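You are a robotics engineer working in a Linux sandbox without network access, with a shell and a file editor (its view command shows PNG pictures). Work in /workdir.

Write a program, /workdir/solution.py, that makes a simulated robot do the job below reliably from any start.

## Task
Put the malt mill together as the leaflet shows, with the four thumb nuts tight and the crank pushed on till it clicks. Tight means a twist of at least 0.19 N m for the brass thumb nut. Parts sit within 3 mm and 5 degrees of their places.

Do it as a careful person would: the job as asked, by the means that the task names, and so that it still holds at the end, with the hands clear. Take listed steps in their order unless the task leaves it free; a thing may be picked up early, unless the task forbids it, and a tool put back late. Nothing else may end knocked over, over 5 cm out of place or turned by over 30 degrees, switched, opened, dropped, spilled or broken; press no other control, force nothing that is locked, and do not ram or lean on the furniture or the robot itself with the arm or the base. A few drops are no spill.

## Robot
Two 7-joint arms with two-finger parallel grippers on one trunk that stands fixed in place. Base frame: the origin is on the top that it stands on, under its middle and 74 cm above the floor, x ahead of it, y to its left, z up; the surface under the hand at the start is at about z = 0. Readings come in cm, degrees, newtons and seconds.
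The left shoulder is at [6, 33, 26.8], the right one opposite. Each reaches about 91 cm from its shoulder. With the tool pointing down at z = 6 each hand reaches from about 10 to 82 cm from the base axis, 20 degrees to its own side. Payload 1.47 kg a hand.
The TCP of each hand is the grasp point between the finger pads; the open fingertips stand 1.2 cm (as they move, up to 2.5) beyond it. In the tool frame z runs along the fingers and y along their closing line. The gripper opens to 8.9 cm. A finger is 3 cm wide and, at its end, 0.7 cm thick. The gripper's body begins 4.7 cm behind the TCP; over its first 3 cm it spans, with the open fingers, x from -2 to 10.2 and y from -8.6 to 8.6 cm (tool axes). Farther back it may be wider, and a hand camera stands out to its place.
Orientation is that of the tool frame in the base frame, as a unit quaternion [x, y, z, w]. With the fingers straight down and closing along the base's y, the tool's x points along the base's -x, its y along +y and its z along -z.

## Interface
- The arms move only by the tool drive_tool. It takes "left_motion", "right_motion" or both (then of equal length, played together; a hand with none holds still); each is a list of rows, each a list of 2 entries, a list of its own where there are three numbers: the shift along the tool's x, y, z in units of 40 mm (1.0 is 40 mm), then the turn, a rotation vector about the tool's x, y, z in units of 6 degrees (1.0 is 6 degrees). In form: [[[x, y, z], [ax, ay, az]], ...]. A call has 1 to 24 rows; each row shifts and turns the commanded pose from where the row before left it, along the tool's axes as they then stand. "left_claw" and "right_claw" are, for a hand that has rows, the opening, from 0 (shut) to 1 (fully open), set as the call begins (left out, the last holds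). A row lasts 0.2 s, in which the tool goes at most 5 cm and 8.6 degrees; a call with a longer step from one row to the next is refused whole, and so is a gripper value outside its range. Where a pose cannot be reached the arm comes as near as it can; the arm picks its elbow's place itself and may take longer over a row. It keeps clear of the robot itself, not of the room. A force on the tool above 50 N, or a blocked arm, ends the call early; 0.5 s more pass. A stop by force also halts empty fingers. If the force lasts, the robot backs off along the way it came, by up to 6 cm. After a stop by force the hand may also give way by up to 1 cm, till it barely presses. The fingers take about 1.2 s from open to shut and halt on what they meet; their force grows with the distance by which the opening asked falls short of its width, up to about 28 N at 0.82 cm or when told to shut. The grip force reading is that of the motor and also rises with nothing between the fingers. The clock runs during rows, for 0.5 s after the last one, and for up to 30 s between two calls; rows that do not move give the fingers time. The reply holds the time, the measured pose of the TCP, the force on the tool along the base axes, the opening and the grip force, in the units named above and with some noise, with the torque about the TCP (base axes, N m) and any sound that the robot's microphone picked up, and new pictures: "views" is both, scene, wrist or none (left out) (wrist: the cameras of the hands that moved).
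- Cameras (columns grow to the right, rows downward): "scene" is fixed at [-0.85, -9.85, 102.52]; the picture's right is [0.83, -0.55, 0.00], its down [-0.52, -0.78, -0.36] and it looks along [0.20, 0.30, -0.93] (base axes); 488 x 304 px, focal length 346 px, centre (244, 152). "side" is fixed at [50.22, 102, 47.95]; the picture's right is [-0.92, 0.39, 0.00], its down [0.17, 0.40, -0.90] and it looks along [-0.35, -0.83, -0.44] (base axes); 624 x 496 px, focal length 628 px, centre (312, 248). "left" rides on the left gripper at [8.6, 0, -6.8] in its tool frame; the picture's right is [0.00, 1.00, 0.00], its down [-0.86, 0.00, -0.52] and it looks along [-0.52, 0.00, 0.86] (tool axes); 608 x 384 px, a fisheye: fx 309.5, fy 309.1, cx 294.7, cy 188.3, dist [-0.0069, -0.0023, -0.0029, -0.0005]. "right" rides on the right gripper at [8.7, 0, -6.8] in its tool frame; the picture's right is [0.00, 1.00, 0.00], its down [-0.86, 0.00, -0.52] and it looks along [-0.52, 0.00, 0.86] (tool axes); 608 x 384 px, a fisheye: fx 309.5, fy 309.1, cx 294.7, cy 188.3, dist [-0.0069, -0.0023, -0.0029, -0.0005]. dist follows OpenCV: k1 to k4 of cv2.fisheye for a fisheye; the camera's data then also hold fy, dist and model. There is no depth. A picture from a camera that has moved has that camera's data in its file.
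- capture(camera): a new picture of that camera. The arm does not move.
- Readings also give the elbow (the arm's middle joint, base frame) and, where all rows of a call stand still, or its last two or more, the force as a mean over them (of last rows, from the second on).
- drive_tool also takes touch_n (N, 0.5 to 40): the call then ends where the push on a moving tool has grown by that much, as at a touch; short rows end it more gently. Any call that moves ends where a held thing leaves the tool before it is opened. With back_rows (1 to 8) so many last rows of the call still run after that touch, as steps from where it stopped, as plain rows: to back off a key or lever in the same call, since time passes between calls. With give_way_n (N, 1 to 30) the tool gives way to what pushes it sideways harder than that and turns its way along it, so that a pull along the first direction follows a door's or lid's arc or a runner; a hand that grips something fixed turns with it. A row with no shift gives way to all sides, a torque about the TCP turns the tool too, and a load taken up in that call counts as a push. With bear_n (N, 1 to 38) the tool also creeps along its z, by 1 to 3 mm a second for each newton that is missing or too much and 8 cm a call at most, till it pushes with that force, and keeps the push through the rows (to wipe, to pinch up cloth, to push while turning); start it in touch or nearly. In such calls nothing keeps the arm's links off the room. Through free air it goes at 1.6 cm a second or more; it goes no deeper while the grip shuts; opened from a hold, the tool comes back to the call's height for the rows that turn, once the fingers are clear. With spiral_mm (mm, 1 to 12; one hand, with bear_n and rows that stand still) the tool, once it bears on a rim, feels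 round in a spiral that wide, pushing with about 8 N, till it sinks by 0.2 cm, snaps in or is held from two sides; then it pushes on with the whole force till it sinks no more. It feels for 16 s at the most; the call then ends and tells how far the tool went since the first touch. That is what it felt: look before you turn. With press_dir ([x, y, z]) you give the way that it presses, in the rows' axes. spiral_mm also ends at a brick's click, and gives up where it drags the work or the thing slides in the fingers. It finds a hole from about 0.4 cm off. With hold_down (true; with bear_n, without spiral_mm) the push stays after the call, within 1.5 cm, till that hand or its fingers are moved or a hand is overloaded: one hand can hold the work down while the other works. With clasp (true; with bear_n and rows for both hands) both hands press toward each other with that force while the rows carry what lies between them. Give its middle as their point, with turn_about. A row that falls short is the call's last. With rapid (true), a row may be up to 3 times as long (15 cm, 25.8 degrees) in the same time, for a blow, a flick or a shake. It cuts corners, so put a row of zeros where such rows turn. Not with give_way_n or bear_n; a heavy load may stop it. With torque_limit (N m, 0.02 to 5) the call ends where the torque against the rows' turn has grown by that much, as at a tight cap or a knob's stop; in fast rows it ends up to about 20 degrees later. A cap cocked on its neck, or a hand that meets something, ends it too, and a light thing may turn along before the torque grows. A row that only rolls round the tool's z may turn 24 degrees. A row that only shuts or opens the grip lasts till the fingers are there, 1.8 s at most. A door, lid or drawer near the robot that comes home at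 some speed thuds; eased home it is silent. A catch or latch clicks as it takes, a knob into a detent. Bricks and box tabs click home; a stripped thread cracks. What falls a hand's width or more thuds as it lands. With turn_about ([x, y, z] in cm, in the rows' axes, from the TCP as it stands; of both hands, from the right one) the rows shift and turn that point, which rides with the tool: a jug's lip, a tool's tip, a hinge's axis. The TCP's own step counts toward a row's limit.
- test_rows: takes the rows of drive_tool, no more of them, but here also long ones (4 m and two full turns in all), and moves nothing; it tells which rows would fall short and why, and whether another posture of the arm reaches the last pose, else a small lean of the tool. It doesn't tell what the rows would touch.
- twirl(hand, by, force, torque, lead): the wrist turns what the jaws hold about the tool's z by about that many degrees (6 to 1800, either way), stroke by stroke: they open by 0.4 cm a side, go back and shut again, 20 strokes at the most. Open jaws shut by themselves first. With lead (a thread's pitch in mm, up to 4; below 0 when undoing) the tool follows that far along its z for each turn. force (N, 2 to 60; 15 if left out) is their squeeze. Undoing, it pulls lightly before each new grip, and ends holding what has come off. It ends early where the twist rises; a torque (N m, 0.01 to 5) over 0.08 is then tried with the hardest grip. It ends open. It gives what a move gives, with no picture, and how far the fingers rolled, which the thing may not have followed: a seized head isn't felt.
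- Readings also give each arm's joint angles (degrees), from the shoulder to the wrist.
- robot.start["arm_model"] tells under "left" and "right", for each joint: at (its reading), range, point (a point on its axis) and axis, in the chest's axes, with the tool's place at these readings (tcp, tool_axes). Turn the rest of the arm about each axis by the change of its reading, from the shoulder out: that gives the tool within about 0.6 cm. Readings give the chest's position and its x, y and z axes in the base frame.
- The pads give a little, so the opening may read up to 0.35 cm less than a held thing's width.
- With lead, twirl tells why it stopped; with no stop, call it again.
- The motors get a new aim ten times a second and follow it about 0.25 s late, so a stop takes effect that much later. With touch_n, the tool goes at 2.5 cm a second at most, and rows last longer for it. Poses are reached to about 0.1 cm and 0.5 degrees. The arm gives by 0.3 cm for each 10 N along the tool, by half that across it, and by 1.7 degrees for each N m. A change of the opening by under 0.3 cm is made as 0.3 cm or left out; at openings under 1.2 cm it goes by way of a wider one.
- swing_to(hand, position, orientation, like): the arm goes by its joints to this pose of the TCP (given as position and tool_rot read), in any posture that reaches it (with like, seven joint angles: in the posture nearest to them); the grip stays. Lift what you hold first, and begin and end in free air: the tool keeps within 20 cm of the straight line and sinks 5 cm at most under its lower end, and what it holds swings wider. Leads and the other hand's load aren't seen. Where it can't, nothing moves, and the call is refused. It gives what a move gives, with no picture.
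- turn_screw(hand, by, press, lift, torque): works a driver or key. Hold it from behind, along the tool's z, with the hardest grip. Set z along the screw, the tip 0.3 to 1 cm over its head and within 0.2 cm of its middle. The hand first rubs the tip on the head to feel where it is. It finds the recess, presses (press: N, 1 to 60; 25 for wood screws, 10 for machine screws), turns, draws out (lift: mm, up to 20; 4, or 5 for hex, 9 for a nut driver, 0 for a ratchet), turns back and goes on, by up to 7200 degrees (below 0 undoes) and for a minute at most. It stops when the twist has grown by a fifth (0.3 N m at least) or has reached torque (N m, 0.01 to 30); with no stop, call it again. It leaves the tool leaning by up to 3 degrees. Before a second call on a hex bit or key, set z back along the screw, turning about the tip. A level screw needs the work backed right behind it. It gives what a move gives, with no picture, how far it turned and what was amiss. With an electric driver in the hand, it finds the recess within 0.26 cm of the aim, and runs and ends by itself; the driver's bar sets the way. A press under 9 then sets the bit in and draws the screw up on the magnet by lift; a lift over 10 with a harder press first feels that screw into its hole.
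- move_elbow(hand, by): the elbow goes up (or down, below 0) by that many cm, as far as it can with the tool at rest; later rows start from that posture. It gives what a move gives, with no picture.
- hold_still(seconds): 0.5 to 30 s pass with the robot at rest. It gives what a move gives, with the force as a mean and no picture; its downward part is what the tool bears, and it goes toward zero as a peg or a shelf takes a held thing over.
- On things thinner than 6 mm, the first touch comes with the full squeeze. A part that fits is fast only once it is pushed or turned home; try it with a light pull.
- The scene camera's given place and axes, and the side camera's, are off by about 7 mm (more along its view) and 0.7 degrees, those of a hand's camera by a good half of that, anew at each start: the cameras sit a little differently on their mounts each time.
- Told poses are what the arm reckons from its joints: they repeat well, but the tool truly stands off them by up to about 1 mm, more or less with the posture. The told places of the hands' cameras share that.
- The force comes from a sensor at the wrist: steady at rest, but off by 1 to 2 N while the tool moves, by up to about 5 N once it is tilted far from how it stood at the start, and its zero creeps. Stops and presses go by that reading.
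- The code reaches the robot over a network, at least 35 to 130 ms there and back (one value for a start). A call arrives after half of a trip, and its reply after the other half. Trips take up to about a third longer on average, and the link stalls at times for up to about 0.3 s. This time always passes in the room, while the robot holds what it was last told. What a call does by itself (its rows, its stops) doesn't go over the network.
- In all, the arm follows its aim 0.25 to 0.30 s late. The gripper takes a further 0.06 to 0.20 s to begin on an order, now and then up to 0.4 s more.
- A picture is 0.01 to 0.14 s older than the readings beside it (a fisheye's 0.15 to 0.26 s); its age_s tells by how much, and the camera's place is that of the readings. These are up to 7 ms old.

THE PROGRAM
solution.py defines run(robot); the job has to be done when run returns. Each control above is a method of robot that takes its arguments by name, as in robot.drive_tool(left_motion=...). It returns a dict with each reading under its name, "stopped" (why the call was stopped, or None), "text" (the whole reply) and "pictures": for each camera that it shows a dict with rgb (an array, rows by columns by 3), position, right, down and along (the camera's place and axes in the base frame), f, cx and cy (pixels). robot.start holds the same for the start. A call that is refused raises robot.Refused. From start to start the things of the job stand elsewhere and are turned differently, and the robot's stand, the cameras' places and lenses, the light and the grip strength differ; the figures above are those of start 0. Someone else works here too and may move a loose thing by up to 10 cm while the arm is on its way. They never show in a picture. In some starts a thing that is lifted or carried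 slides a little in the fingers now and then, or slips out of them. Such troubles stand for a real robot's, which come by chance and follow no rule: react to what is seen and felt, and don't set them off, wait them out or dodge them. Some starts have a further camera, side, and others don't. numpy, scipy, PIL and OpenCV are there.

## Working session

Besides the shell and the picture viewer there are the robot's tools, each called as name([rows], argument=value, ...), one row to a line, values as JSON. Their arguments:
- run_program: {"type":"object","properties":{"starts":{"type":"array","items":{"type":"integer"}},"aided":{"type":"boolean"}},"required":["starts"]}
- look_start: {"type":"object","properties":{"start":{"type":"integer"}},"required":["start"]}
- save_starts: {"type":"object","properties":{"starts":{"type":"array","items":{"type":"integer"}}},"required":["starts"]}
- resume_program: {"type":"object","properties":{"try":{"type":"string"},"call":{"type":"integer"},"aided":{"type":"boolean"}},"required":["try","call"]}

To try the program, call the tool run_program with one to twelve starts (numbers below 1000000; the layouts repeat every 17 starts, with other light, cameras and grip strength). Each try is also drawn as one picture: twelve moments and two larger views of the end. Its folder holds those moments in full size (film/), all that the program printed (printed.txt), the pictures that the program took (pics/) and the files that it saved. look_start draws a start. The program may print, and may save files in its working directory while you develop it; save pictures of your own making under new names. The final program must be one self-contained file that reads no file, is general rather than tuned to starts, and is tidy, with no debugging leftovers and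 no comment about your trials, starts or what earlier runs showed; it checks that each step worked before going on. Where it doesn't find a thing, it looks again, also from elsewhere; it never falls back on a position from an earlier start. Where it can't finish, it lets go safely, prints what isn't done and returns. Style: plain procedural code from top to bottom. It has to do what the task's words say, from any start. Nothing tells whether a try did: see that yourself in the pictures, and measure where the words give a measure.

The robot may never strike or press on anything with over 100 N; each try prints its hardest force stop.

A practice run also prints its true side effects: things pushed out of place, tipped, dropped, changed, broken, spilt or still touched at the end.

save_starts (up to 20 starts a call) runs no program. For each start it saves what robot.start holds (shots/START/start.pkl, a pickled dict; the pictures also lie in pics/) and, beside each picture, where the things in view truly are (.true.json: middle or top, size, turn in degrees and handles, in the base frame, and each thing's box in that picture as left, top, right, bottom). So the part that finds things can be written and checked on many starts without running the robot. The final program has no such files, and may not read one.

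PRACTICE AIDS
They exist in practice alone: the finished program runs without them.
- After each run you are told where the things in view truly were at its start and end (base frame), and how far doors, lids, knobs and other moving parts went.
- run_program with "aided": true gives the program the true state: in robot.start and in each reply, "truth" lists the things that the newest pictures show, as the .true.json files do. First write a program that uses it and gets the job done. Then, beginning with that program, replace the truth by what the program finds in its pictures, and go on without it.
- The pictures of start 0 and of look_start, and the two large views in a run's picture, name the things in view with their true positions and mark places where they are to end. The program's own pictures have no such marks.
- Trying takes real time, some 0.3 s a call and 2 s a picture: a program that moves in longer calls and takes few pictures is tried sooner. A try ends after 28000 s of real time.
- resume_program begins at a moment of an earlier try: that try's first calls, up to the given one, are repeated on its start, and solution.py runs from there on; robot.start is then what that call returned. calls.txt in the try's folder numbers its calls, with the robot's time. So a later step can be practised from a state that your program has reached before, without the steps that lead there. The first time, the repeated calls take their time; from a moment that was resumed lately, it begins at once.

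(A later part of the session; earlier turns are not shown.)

View /workdir/v/a.png

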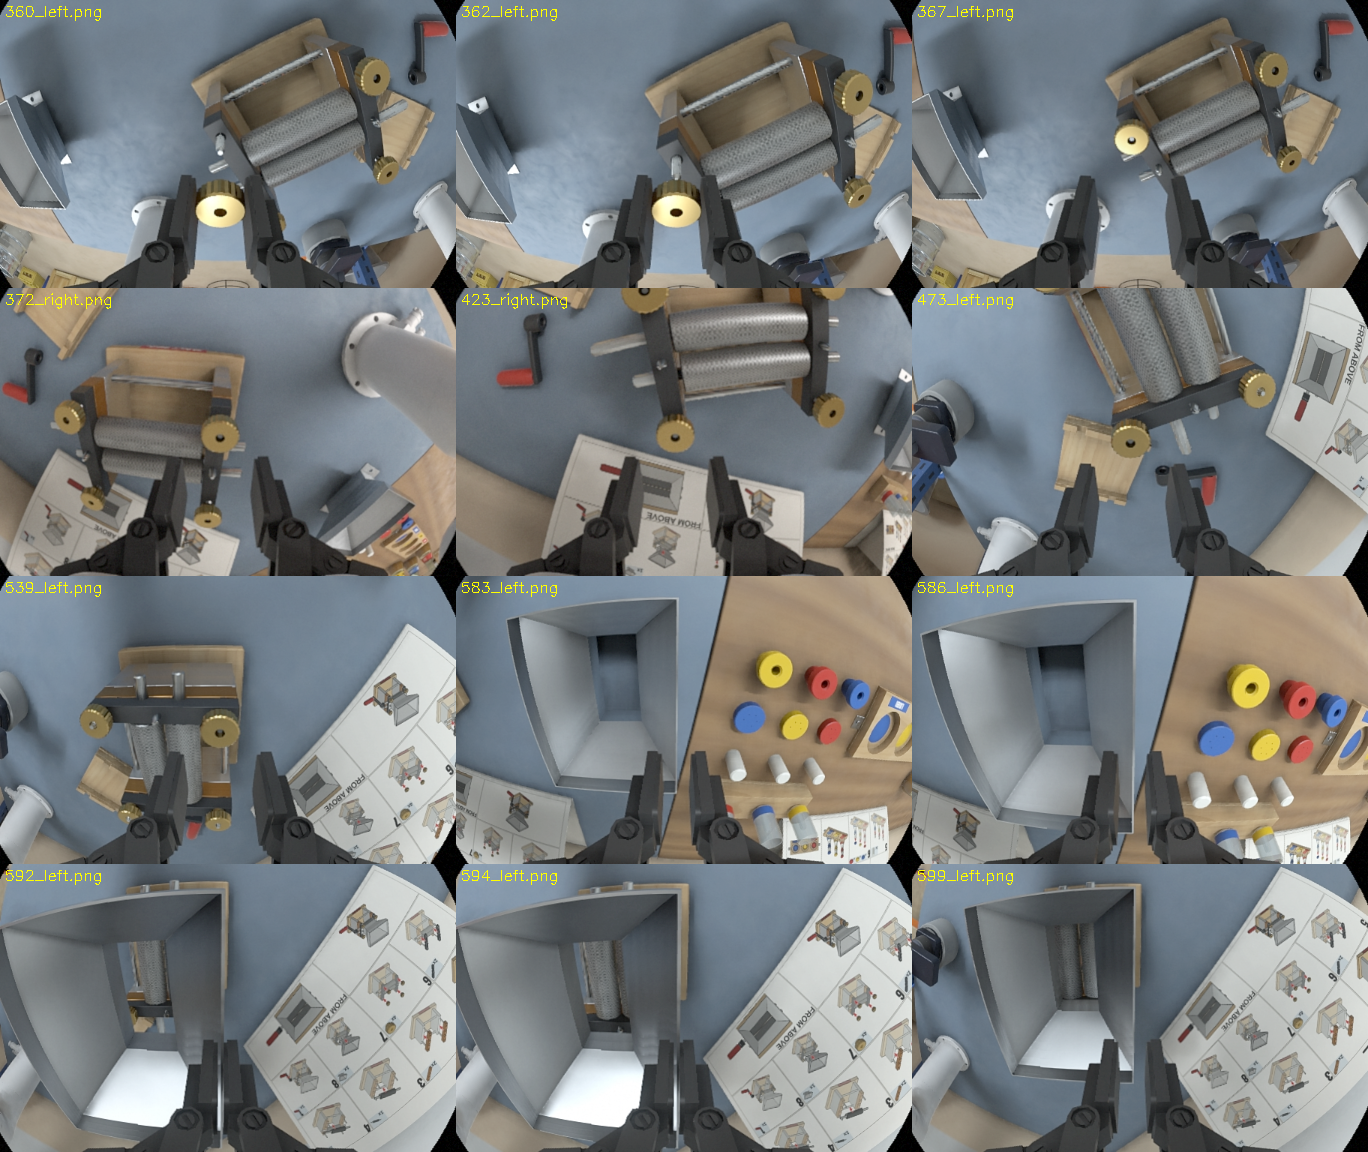

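```bash
cd /workdir; cmp solution.py runs/043_start309/solution.py && echo "file = the one tried"; sed -n 1835,1890p solution.py; sed -n 1985,2038p solution.py
```

```text
file = the one tried


def roll(job, hand, angle, gap, sink, **options):
    """Set the fingers, move a little along the tool's z and roll about it."""
    count = int(abs(angle) / 23.5) + 1
    rows = [np.zeros(6), np.eye(6)[2] * sink] + [np.eye(6)[5] * angle / count] * count
    return drive(job, hand, rows, **{hand + '_claw': gap / FULL_GAP}, **options)


def wind_back(job, hand, sink=0.0):
    """With open fingers, roll the wrist back so far that it has room for a whole stroke."""
    roll(job, hand, -140 - joints(job, hand)[6] * JOINT_SIGN[hand][6], NUT_OPEN, sink)


def twist_on(job, hand):
    """Grip a nut and turn it on in small steps, till the twist is ample or the pads slide; gives the greatest twist in N m."""
    unloaded, greatest = job['now'][hand + '_ft_torque'][2], 0
    set_gap(job, hand, 0)
    for step in range(18):
        greatest = max(greatest, drive(job, hand, [np.eye(6)[5] * 4])[hand + '_ft_torque'][2] - unloaded)
        if greatest > MOST_TWIST or (step > 5 and greatest < 0.08):
            break
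    set_gap(job, hand, NUT_OPEN)
    return greatest


def tighten(job, spot):
    """Spin a nut down its stud, then twist it tight."""
    nut = mounted(job, 'nut', spot)
    hand, height = nut['fitted by'], BAR_TOP + 0.85 + fingertip(WIDTH['nut'])

    def round_nut(rise):
        return shift(*carry(job['frame']['pose'], (*spot, height + rise))) @ turn(2, yaw_of(tool(job, hand)) + 180) @ DOWN

    park(job, OTHER[hand])
    go_to_any(job, hand, [(round_nut(5) @ S, 0) for S in ALL_TURNS])
    wind_back(job, hand)
    sight_frame(job, look(job, hand))
    if not glide(job, hand, round_nut(0), step=0.5, touch_n=6):
        raise Stuck('the fingers cannot get round a nut')
    for _ in range(20):
        stopped = roll(job, hand, STROKE, 0, 0.13, torque_limit=0.07)['stopped']
        if not is_gripped(job, hand, nut):
            raise Stuck('a nut is not between the fingers')
        wind_back(job, hand, -0.13)
        glide(job, hand, round_nut(0))
        if stopped:
            if twist_on(job, hand) > LEAST_TWIST:
                glide(job, hand, round_nut(HOVER))
                nut['seat'] = shift(*spot, BAR_TOP)
                return
            wind_back(job, hand)
            glide(job, hand, round_nut(0))
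    raise Stuck('a nut has not come tight')


            glide(job, hand, tool(job, hand) @ shift(z=-HOVER))


def persist(job, step, *arguments):
    """Do a step, putting things right after each mishap; tells whether it was done."""
    for attempt in range(12):
        try:
            if attempt:
                place = min((tool(job, hand)[:3, 3] for hand in HANDS), key=lambda place: place[2])
                free_hands(job)
            if attempt and step is not survey:
                seek(job, place[:2])
            step(job, *arguments)
            return True
        except (Stuck, job['robot'].Refused) as mishap:
            print('Mishap:', mishap)
    return False


def plan_of_work():
    """The leaflet's steps in their order: what each achieves, its function and its arguments."""
    studs = [(x * PLATE_X, y * STUD_Y) for x, y in ((-1, -1), (1, 1), (1, -1), (-1, 1))]
    steps = [('parts found', survey), ('frame set up', set_up_frame)]
    steps += [('bearing block', mount_part, 'block', [shift(x, 0, PLATE_TOP) @ S for S in HALF_TURNS]) for x in both(PLATE_X)]
    steps += [('idler roller', mount_part, 'idler', [shift(0, SEAT_Y, AXIS_Z) @ S for S in HALF_TURNS]),
              ('drive roller', mount_part, 'drive', [shift(0, -SEAT_Y, AXIS_Z) @ turn(0, 52)])]
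    for x in both(PLATE_X):
        steps += [('bearing bar', mount_part, 'bar', [shift(x, 0, BLOCK_TOP) @ S for S in HALF_TURNS]),
                  ('bar pressed down', press_bar, (x, 0))]
    steps += [('thumb nut', mount_part, 'nut', [shift(*stud, THREAD_TOP) @ S for S in ALL_TURNS]) for stud in studs]
    steps += [('nut tightened', tighten, stud) for stud in studs]
    steps += [('hopper', mount_part, 'hopper', [shift(z=BAR_TOP) @ S for S in HALF_TURNS])]
    return steps + [('crank', mount_crank), ('crank left hanging down', hang_crank)]


def withdraw(job):
    free_hands(job)
    for hand in HANDS:
        park(job, hand)


def run(robot):
    kinds = ['frame', 'leaflet', 'hopper', 'drive', 'idler', 'cradle', 'crank'] + ['block', 'bar'] * 2 + ['nut'] * 4
    parts = [{'name': kind, 'kind': kind, 'lost': True, 'pose': shift(*TABLE.mean(0)), 'spread': LYING,
              'searches': 0, 'tried grips': [], 'tried places': []} for kind in kinds]
    job = {'robot': robot, 'now': robot.start, 'room': np.concatenate([ROOM, UNSEEN]), 'parts': parts, 'frame': parts[0]}
    steps = plan_of_work()
    while steps and persist(job, *steps[0][1:]):
        steps.pop(0)
    try:
        withdraw(job)
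    except (Stuck, robot.Refused) as mishap:
        print('Mishap:', mishap)
    print('Not done: ' + ', '.join(step[0] for step in steps) if steps else 'The mill is put together.')
```

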